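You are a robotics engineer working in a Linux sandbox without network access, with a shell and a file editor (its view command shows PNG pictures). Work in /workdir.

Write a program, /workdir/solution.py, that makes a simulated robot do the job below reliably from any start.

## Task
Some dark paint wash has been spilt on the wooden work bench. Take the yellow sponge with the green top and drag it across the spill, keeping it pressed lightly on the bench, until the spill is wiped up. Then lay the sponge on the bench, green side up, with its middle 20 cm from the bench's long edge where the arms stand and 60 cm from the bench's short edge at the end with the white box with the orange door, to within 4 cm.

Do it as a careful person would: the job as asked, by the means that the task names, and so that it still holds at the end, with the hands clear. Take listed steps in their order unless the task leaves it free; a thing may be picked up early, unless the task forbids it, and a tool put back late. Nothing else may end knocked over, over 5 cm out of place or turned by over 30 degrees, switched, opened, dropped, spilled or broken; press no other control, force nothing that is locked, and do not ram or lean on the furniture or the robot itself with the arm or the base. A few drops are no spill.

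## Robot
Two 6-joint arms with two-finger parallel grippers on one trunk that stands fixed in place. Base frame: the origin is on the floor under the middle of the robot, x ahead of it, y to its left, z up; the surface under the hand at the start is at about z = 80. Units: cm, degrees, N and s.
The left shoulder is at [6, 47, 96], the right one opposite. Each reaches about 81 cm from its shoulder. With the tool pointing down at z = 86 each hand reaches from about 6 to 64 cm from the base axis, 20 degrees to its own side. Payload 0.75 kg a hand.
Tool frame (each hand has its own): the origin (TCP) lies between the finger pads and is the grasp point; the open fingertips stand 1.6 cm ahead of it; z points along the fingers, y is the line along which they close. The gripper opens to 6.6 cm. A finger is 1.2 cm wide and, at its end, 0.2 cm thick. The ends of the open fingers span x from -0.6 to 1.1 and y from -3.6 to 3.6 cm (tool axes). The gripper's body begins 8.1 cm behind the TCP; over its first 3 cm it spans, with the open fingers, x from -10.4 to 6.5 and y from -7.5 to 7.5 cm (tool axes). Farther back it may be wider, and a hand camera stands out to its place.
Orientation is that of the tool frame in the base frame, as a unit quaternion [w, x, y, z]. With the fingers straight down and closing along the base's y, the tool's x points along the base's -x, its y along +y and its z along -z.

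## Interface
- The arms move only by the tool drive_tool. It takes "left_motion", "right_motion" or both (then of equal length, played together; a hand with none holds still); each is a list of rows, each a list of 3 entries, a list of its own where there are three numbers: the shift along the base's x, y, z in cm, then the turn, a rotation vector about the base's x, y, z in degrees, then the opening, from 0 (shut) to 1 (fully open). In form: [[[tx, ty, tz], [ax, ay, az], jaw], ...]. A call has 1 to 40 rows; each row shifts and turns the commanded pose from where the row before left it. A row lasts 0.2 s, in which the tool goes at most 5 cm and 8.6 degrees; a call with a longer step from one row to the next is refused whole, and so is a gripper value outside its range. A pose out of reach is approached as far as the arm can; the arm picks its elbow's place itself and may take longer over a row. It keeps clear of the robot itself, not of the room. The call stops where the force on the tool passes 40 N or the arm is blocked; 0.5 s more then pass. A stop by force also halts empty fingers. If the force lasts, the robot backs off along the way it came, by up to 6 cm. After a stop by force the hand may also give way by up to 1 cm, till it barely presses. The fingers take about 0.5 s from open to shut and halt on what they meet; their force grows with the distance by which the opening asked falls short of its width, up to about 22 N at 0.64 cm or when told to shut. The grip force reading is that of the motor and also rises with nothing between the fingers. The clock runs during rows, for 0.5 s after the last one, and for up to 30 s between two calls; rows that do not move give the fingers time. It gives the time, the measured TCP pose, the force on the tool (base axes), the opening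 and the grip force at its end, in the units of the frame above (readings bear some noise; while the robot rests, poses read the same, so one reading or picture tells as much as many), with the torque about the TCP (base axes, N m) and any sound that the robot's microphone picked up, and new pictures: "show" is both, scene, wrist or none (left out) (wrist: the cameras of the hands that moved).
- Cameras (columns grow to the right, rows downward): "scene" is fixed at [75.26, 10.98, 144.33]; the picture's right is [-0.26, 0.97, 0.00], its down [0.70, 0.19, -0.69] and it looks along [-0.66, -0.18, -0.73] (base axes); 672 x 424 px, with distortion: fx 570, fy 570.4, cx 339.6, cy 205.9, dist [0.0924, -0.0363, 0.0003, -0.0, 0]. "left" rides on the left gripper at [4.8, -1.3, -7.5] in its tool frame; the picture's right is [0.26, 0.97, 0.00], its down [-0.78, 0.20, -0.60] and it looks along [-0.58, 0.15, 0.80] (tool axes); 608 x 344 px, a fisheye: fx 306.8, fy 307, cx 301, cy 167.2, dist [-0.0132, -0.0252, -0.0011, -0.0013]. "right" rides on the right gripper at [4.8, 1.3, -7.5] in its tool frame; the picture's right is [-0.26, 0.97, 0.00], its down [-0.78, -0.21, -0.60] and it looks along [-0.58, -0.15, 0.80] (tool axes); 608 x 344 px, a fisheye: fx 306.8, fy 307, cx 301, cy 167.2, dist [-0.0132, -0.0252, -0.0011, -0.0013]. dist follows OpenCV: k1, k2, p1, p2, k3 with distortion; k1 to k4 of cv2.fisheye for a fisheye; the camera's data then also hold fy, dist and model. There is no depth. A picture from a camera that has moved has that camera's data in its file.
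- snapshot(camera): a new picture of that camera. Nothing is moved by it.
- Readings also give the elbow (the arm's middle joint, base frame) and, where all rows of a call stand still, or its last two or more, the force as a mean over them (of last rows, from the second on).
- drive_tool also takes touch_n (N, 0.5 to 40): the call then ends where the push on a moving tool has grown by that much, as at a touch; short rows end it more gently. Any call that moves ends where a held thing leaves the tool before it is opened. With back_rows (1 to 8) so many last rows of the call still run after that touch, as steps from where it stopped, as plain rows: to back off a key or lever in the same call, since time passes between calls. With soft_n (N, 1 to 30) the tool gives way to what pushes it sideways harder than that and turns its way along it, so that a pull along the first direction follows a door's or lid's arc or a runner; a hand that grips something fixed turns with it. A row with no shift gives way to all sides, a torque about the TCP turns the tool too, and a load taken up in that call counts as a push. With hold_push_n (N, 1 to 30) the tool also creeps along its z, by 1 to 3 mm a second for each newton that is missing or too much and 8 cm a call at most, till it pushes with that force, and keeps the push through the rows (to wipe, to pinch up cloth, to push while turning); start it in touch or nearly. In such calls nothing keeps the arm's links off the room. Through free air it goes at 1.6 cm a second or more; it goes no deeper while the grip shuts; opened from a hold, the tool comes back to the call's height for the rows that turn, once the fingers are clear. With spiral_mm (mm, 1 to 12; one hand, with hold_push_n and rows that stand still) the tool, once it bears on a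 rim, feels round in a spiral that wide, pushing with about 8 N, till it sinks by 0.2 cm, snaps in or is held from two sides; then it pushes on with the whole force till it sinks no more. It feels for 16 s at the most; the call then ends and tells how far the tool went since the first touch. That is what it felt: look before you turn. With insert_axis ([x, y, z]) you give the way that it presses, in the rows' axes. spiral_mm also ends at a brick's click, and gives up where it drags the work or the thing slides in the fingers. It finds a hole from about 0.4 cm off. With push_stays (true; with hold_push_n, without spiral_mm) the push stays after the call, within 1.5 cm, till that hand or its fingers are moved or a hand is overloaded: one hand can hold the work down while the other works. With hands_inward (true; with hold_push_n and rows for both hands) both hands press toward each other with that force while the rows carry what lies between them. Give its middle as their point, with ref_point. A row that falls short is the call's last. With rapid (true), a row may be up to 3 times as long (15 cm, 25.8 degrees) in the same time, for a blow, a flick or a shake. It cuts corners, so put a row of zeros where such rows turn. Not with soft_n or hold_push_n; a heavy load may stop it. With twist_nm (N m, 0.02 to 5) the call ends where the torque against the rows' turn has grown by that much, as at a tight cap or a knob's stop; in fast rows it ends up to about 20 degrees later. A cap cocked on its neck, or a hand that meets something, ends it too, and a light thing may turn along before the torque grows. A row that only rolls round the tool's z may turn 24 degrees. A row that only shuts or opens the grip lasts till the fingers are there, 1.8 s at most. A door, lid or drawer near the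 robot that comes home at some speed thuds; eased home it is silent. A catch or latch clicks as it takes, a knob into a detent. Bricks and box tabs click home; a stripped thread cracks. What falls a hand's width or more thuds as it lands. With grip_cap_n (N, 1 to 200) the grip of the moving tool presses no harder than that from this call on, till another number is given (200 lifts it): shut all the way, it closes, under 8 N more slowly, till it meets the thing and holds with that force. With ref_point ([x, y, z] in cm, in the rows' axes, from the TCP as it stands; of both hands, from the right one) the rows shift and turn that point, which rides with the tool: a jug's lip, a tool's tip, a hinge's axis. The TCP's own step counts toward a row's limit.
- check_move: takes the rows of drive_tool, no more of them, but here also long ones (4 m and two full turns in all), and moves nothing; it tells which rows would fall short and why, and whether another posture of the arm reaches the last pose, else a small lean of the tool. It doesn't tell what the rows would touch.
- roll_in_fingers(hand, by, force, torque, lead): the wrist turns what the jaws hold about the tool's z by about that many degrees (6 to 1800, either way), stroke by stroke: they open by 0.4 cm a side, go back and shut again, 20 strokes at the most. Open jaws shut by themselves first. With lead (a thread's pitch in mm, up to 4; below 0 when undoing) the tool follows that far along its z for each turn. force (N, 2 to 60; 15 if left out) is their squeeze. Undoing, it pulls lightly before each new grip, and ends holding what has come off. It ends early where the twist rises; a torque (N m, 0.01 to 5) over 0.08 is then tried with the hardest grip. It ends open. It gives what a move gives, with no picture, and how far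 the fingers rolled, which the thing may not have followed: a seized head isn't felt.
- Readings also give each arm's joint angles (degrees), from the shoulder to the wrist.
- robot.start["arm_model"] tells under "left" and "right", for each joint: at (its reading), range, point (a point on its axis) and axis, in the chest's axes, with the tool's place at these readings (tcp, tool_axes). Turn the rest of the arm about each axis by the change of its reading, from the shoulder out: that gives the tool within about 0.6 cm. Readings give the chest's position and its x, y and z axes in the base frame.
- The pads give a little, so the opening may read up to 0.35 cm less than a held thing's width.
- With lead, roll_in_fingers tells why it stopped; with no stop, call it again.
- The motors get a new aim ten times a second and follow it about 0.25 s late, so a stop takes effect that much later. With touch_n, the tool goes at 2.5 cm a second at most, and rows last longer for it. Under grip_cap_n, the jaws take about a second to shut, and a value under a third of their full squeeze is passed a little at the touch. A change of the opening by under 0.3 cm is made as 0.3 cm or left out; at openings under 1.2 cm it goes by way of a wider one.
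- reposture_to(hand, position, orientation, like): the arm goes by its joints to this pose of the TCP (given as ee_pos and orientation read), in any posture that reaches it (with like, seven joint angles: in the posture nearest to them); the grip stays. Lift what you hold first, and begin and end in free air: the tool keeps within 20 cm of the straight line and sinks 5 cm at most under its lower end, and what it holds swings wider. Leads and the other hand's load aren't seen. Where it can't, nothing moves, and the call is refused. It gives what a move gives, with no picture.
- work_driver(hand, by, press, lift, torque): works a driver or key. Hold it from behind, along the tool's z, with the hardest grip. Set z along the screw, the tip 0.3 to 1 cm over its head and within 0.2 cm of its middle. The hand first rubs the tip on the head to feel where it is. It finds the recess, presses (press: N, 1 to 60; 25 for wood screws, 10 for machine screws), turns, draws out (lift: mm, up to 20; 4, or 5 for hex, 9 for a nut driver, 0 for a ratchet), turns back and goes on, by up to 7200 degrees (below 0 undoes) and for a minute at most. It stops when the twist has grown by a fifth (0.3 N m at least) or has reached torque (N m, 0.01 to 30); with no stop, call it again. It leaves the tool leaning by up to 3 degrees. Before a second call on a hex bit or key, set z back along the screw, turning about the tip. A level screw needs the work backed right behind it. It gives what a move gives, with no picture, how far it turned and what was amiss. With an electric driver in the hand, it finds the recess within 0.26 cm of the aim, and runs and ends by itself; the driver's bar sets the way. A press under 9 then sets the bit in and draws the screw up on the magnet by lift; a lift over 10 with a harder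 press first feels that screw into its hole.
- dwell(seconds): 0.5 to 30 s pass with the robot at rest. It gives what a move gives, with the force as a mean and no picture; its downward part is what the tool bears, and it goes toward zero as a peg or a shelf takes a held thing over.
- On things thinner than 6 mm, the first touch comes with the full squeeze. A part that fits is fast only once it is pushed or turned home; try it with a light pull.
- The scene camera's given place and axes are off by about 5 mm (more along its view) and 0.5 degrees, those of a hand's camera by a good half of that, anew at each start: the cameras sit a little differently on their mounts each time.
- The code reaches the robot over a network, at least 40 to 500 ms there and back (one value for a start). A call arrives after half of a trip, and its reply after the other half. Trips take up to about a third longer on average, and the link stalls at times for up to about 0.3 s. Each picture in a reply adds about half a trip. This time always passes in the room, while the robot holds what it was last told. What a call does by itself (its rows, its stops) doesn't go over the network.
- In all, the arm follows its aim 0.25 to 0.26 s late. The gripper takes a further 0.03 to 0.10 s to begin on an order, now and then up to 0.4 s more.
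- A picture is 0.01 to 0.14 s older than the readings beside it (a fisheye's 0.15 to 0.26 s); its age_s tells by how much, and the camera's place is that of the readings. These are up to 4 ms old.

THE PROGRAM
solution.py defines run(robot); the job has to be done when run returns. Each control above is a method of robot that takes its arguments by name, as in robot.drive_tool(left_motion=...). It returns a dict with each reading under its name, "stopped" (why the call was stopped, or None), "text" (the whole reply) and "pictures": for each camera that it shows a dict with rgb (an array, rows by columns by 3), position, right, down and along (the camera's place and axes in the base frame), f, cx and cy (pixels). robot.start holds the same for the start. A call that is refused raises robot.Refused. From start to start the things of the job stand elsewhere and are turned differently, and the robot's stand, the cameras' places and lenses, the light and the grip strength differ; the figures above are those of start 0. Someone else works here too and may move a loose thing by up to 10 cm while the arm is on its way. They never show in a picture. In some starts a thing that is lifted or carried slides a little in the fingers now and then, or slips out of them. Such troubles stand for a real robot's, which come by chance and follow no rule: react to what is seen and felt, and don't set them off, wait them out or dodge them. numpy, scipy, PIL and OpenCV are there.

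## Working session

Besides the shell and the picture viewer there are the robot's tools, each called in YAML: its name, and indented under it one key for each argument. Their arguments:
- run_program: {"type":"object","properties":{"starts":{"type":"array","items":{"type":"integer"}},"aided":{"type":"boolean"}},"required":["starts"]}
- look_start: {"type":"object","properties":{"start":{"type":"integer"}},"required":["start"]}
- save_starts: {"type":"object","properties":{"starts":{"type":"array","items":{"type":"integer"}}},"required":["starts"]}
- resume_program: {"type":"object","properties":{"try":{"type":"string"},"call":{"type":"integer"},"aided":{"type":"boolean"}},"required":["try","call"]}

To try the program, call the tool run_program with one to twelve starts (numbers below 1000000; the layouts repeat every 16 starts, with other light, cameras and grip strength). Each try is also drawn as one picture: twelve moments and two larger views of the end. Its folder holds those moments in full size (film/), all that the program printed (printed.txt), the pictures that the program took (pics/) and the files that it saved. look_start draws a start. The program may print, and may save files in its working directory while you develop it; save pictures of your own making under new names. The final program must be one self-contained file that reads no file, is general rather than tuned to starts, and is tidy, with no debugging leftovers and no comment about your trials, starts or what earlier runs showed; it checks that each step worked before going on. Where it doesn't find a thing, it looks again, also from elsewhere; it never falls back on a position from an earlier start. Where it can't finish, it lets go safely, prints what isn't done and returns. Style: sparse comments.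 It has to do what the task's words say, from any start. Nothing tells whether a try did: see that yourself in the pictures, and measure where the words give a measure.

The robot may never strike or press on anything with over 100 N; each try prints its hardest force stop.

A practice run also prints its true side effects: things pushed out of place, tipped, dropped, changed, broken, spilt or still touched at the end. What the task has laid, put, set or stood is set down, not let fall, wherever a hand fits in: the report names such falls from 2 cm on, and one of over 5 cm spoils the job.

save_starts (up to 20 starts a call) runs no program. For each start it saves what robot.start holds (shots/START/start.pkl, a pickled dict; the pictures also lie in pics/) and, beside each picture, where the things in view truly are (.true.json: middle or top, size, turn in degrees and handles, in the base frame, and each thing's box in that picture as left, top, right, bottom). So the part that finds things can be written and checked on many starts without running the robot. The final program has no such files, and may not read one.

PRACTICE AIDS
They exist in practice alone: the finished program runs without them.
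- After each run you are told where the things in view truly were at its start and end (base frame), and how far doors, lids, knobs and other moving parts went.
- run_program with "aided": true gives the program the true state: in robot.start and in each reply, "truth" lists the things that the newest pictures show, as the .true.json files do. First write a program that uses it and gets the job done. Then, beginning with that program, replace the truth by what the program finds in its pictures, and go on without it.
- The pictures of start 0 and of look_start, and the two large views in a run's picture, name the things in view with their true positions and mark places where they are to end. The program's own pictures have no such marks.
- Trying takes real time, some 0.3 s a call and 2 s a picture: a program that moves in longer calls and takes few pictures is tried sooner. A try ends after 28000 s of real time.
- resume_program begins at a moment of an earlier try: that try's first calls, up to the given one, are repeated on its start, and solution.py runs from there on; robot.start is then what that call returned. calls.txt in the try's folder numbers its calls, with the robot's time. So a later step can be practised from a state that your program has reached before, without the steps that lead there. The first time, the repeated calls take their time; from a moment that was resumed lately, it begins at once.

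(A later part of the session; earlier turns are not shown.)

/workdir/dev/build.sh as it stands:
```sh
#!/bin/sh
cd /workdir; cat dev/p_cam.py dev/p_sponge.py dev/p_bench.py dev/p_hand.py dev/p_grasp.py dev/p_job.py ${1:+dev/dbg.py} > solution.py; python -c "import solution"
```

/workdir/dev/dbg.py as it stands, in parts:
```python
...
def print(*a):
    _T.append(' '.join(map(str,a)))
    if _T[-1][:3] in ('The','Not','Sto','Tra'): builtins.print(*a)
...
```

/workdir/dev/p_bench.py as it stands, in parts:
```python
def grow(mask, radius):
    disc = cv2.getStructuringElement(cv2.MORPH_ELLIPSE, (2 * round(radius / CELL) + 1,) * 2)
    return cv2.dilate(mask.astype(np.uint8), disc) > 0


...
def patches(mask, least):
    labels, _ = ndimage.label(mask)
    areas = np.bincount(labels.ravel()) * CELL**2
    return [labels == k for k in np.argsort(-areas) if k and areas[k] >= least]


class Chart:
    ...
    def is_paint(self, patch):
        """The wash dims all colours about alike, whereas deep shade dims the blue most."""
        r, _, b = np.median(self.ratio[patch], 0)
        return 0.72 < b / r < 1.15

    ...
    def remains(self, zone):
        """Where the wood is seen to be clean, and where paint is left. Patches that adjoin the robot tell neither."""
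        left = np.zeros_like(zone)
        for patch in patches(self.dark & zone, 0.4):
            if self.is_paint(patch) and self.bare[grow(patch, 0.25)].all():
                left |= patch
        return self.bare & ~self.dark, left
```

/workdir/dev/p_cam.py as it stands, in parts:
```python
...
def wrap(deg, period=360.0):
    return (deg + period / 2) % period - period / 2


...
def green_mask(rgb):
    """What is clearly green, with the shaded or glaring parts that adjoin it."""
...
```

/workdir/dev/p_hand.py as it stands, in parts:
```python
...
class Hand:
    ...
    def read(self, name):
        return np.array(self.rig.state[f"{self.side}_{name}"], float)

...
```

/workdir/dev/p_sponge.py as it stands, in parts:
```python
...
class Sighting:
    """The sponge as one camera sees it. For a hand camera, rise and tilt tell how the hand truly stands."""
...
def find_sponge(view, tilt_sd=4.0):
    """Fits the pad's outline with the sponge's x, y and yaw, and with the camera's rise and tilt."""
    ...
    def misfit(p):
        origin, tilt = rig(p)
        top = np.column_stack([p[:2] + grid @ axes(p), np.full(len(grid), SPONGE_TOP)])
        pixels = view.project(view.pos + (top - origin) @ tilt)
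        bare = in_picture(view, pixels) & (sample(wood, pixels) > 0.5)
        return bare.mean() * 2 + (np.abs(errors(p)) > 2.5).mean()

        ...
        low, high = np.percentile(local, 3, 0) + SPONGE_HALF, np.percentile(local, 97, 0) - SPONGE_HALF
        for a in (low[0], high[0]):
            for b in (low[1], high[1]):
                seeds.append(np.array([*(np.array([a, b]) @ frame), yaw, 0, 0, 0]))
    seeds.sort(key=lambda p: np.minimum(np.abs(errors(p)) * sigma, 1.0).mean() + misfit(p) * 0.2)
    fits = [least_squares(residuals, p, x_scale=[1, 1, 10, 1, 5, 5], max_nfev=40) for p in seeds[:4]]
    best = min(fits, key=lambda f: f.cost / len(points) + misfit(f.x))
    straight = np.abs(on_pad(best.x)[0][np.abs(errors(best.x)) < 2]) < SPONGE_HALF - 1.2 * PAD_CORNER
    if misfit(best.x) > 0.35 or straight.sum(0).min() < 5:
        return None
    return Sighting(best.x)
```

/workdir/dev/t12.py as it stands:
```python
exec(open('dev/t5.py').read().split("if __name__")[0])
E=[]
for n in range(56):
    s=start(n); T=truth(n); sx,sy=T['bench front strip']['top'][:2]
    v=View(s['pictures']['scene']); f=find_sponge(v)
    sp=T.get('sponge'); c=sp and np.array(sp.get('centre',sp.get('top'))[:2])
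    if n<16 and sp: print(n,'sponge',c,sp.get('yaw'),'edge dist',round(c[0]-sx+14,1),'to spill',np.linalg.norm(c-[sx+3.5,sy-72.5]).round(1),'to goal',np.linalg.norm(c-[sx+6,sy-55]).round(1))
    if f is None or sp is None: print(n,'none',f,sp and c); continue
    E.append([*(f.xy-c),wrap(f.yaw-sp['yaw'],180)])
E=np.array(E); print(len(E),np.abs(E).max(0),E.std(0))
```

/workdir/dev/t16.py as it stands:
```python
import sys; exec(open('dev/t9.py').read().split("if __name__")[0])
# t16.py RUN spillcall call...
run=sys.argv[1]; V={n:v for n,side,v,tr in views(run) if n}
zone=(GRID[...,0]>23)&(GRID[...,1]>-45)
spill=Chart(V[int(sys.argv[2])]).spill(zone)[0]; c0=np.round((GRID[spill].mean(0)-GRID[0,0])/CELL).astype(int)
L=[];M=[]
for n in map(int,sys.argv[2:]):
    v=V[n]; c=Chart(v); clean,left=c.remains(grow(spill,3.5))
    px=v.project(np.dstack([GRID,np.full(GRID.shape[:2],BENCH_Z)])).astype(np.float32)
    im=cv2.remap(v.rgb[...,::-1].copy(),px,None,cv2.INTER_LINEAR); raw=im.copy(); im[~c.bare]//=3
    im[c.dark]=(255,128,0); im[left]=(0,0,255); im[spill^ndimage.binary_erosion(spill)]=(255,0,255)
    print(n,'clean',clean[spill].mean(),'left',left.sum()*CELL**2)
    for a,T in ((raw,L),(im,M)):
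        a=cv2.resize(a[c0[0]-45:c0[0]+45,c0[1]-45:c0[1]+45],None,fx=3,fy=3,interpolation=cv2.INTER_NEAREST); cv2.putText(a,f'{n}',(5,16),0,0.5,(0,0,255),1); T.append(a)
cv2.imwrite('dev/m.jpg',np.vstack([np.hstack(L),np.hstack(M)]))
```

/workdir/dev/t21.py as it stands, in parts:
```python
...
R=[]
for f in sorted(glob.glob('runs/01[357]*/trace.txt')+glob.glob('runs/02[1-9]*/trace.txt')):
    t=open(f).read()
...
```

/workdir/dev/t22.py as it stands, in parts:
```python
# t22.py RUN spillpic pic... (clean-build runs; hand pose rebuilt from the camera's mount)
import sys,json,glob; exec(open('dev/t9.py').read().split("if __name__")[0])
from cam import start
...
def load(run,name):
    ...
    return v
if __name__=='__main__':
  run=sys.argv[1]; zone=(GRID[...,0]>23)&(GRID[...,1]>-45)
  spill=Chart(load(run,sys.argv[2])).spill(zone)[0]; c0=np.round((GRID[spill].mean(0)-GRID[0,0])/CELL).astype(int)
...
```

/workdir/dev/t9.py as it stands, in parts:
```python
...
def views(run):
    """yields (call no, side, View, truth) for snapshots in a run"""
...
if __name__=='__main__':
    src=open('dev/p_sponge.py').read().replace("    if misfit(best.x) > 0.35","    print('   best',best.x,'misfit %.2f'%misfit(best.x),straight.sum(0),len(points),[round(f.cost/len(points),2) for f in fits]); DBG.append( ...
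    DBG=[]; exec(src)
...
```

View /workdir/dev/m.jpg

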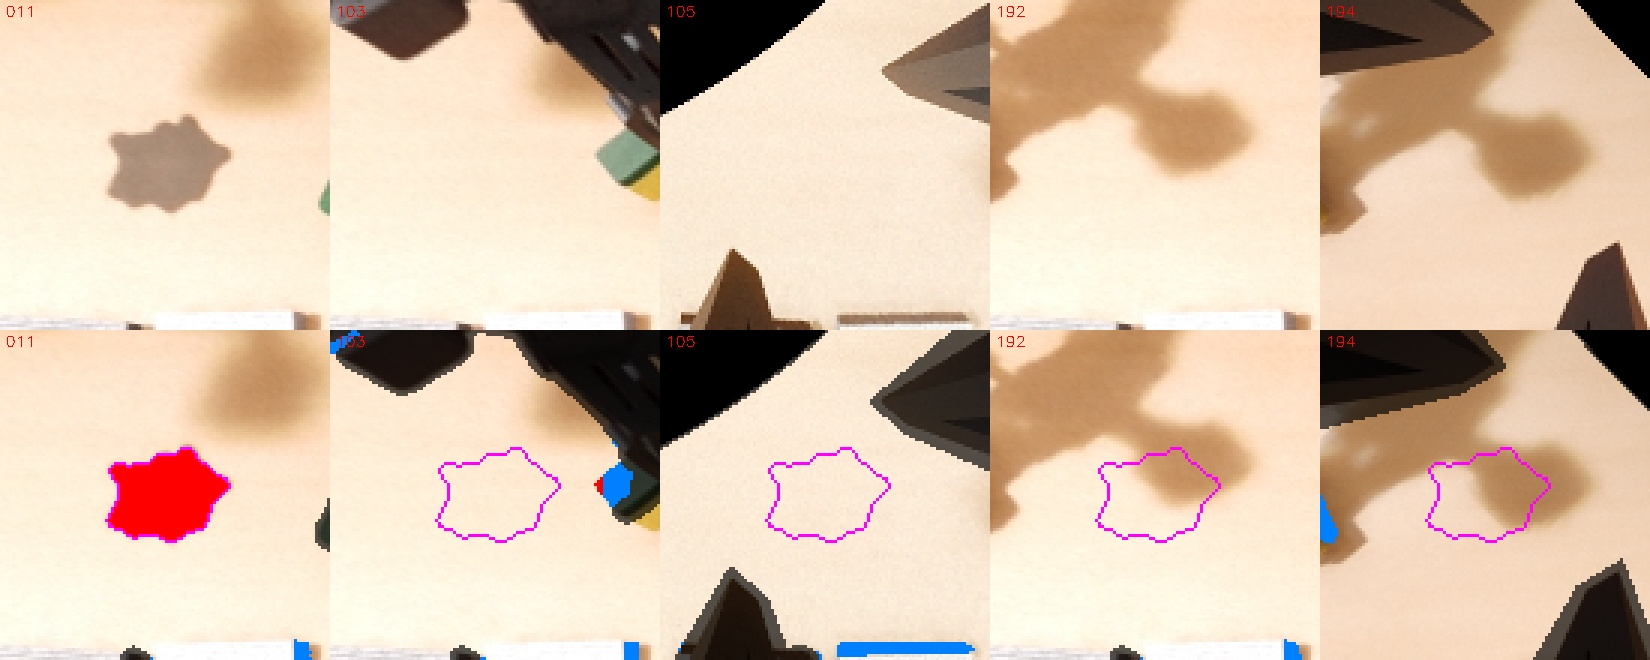

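```bash
cd /workdir; python - <<'E'
def sub(p,a,b):
    s=open(p).read(); assert s.count(a)==1,(p,a,s.count(a)); open(p,'w').write(s.replace(a,b))
sub('dev/p_bench.py','''        for patch in patches(self.dark & zone, 0.4):
            if self.is_paint(patch) and self.bare[grow(patch, 0.25)].all():
''','''        for patch in patches(self.dark, 0.4):
            if zone[patch].mean() > 0.5 and self.is_paint(patch) and self.bare[grow(patch, 0.25)].all():
''')
E
python dev/t22.py 023_start108 011 103 105 192 194; python dev/t16.py 021_start49 10 62 263; cat > dev/t23.py <<'E'
exec(open('dev/t22.py').read().split("if __name__=='__main__':\n  run")[0])
run=sys.argv[1]; L=[]
for n in sys.argv[2:]:
    v=load(run,n); s=find_sponge(v,8.0)
    print(n,v.hand and v.hand[0],s and (s.xy,round(s.yaw,1),round(s.rise,2),s.tilt.as_rotvec(degrees=True)[:2]))
    im=v.rgb[...,::-1].copy(); g=green_mask(v.rgb); im[g^ndimage.binary_erosion(g)]=(255,0,255); cv2.putText(im,n,(5,16),0,0.6,(0,0,255),2); L.append(im)
while len(L)%3: L.append(0*L[0])
cv2.imwrite('dev/m.jpg',np.vstack([np.hstack(L[i:i+3]) for i in range(0,len(L),3)]))
E
python dev/t23.py 023_start108 019 022 025 029 031 033 035 039 042
```

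```text
011 clean 0.002190580503833516 left 56.9375 [0.63 0.6  0.56]
103 clean 1.0 left 0.0 False
105 clean 1.0 left 0.0 False
192 clean 1.0 left 0.0 False
194 clean 1.0 left 0.0 False
10 clean 0.001141552511415525 left 54.6875
62 clean 1.0 left 0.0
263 clean 1.0 left 0.0
019 [40.53 14.62 88.81] (array([41.06, 18.34]), 155.8, -0.06, array([ 0.59, -0.68]))
022 [40.28 14.96 92.24] (array([41.15, 18.23]), 156.1, -0.27, array([-0.01, -0.39]))
025 [36.97 20.16 93.37] (array([41.52, 18.19]), 156.1, -0.22, array([0.58, 0.15]))
029 [40.75 20.35 88.48] (array([41.33, 18.26]), 155.8, 0.08, array([ 0.43, -0.88]))
031 [41.55 19.72 86.46] (array([41.29, 18.17]), 155.7, 0.11, array([ 0.55, -0.5 ]))
033 [41.95 19.27 85.29] (array([41.11, 18.21]), 155.4, 0.07, array([ 1.01, -0.23]))
035 [41.55 19.24 84.96] None
039 [41.01 19.53 84.6 ] (array([41.11, 18.29]), 155.5, -0.05, array([ 1.09, -0.67]))
042 [40.71 19.69 86.07] (array([41.19, 18.31]), 155.7, -0.08, array([ 0.8 , -0.36]))
```

View /workdir/dev/m.jpg

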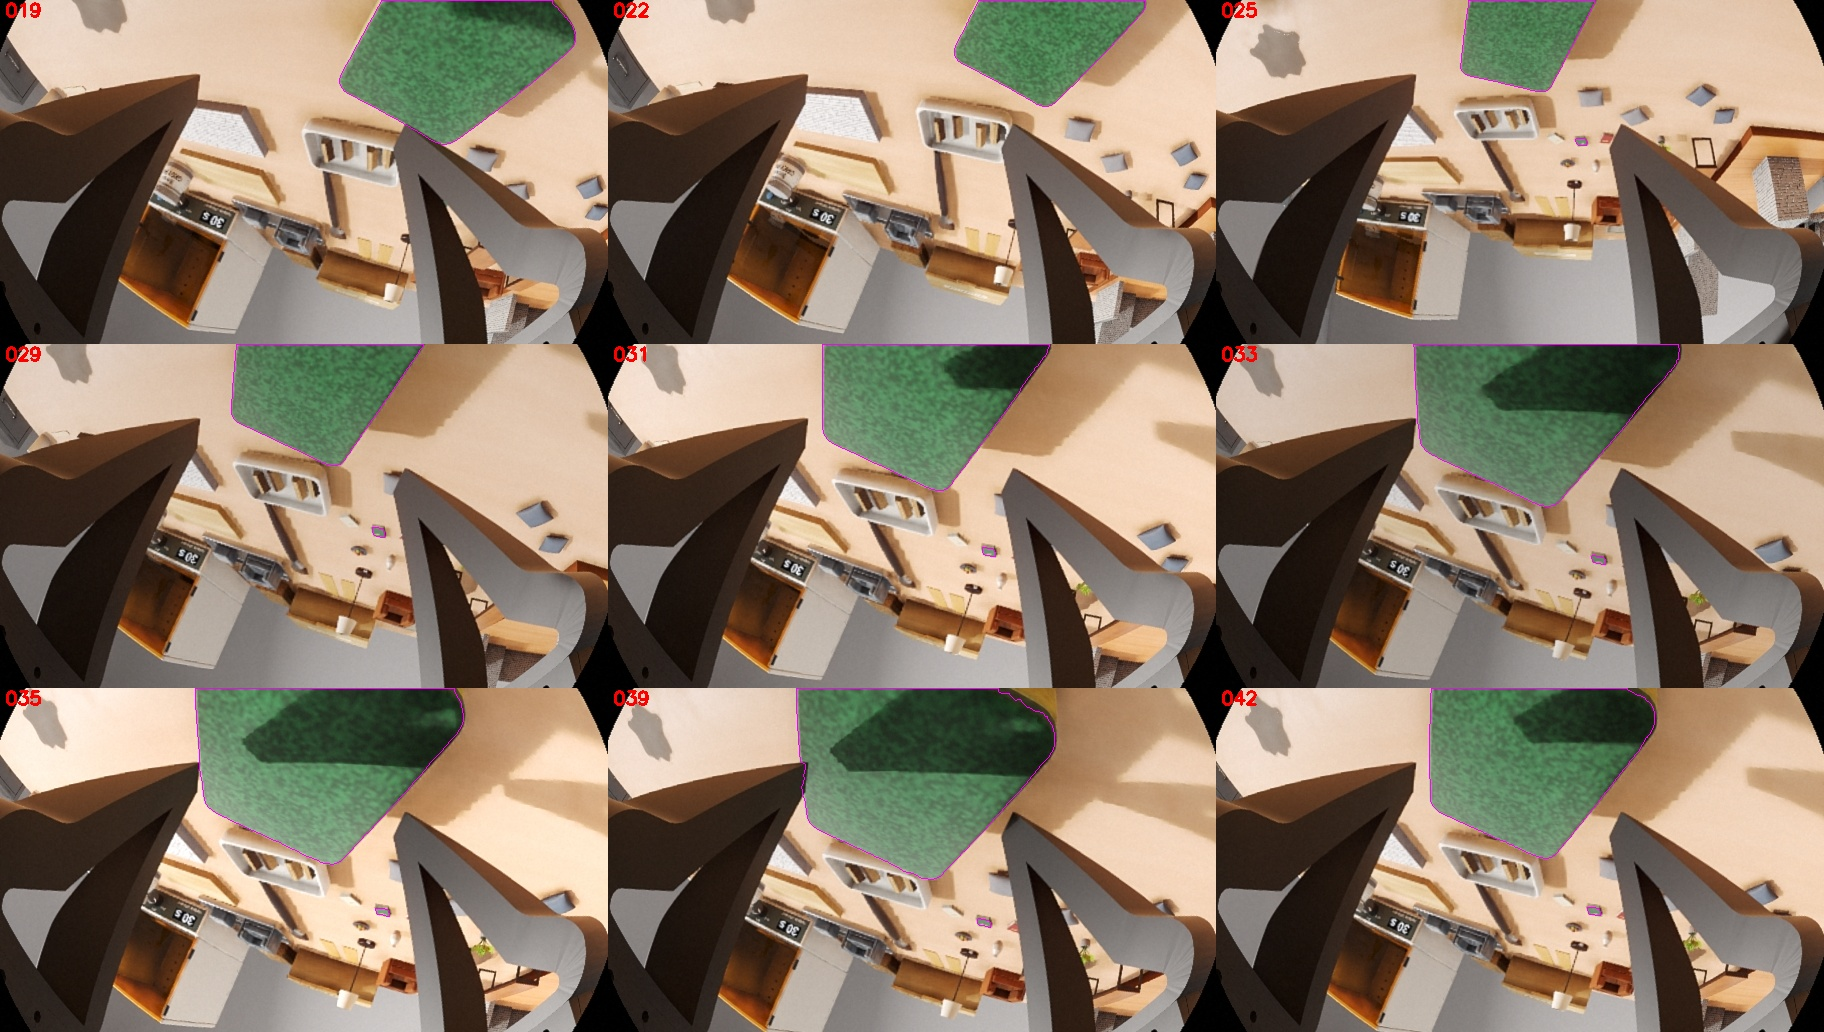

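```bash
cd /workdir; cat > dev/t24.py <<'E'
exec(open('dev/t22.py').read().split("if __name__=='__main__':\n  run")[0])
src=open('dev/p_sponge.py').read().replace("    if misfit(best.x) > 0.35","    print('   best',best.x,'misfit %.2f'%misfit(best.x),straight.sum(0),len(points),[(round(f.cost/len(points),2),f.x.round(1).tolist()) for f in fits],[s[:3].round(1).tolist() for s in seeds[:6]])\n    if misfit(best.x) > 0.35")
exec(src)
for n in sys.argv[2:]:
    v=load(sys.argv[1],n); print(n,find_sponge(v,8.0))
E
python dev/t24.py 023_start108 033 035 039
```

```text
   best [ 41.11  18.21 155.42   0.07   1.01  -0.23] misfit 0.00 [50  9] 71 [(np.float64(0.02), [41.1, 18.2, 155.4, 0.1, 1.0, -0.2]), (np.float64(0.02), [41.1, 18.2, 155.4, 0.1, 1.0, -0.2]), (np.float64(0.02), [41.1, 18.2, 155.4, 0.1, 1.0, -0.2]), (np.float64(0.02), [41.1, 18.2, 155.4, 0.1, 1.0, -0.2])] [[40.9, 18.3, 157.5], [40.9, 18.3, 157.5], [41.2, 18.1, 150.0], [41.1, 18.2, 150.0], [41.6, 18.0, 157.5], [41.6, 18.0, 157.5]]
033 <__main__.Sighting object at 0x7fdd8f3bf0e0>
   best [ 41.09  18.24 155.37  -0.05   0.91  -0.39] misfit 0.01 [47  4] 73 [(np.float64(0.05), [41.1, 18.2, 155.4, -0.0, 0.9, -0.4]), (np.float64(0.05), [41.1, 18.2, 155.4, -0.0, 0.9, -0.4]), (np.float64(0.05), [41.1, 18.2, 155.4, -0.0, 0.9, -0.4]), (np.float64(0.05), [41.1, 18.2, 155.4, -0.0, 0.9, -0.4])] [[41.1, 18.1, 157.5], [41.0, 18.2, 157.5], [41.2, 18.3, 157.5], [41.1, 18.3, 157.5], [41.2, 18.0, 150.0], [40.8, 18.2, 150.0]]
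035 None
   best [ 41.11  18.29 155.5   -0.05   1.09  -0.67] misfit 0.00 [45  8] 74 [(np.float64(0.02), [41.1, 18.3, 155.5, -0.1, 1.1, -0.7]), (np.float64(0.02), [41.1, 18.3, 155.5, -0.1, 1.1, -0.7]), (np.float64(0.02), [41.1, 18.3, 155.5, -0.1, 1.1, -0.7]), (np.float64(0.02), [41.1, 18.3, 155.5, -0.1, 1.1, -0.7])] [[41.0, 18.3, 157.5], [41.1, 18.4, 157.5], [40.9, 18.3, 157.5], [40.9, 18.4, 157.5], [41.2, 17.9, 150.0], [40.6, 18.3, 150.0]]
039 <__main__.Sighting object at 0x7fdd8f3ef250>
```

```bash
cd /workdir; cat > dev/t25.py <<'E'
import sys,glob,re; exec(open('dev/t9.py').read().split("if __name__")[0])
src=open('dev/p_sponge.py').read().replace("    if misfit(best.x) > 0.35 or straight.sum(0).min() < 5:\n        return None\n    return Sighting(best.x)","    return best.x,misfit(best.x),straight.sum(0),len(points)")
exec(src)
from multiprocessing import Pool
def one(d):
    run=d.split('/')[1]; out=[]
    t=open(d+'/trace.txt').read(); calls=set(map(int,re.findall(r'#(\d+) see',t)))
    for n,side,v,tr in views(run):
        if n in calls and tr and tr['tilt']<3:
            r=find_sponge(v)
            if r is None: out.append((run,n,side,None)); continue
            x,m,s,k=r
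            out.append((run,n,side,round(float(m),2),s.tolist(),k,round(float(np.linalg.norm(x[:2]-tr['centre'][:2])),1),round(float(wrap(x[2]-tr['yaw'],180)))))
    return out
with Pool(2) as P: R=sum(P.map(one,sorted(glob.glob('runs/01[57]_*')+glob.glob('runs/02[12]_*'))),[])
print(len(R),'none',sum(x[3] is None for x in R))
for x in R:
    if x[3] is not None and (min(x[4])<8 or x[3]>0.25): print(x)
E
time python dev/t25.py
```

```text
685 none 4
('017_start36', 96, 'right', 0.85, [24, 8], 67, 3.4, 89)
('017_start36', 137, 'right', 0.47, [0, 11], 42, 0.3, 86)
('017_start37', 13, 'left', 0.0, [67, 6], 88, 0.5, -3)
('021_start48', 19, 'right', 0.0, [56, 5], 73, 3.4, 2)
('021_start49', 206, 'left', 0.06, [15, 4], 26, 0.3, -7)
('022_start62', 27, 'left', 0.0, [49, 7], 68, 1.3, -3)
real	0m35.069s
user	0m58.976s
sys	0m5.306s
```

```bash
cd /workdir; sed -i 's/straight.sum(0).min() < 5:/straight.sum(0).min() < 3:/' dev/p_sponge.py; sh dev/build.sh; diff dev/sol_v1.py solution.py; python dev/t12.py | tail -1
```

```text
257c257
<     if misfit(best.x) > 0.35 or straight.sum(0).min() < 5:
---
>     if misfit(best.x) > 0.35 or straight.sum(0).min() < 3:
347,348c347,348
<         for patch in patches(self.dark & zone, 0.4):
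<             if self.is_paint(patch) and self.bare[grow(patch, 0.25)].all():
---
>         for patch in patches(self.dark, 0.4):
>             if zone[patch].mean() > 0.5 and self.is_paint(patch) and self.bare[grow(patch, 0.25)].all():
56 [1.58 1.7  0.82] [0.51 0.47 0.39]
```

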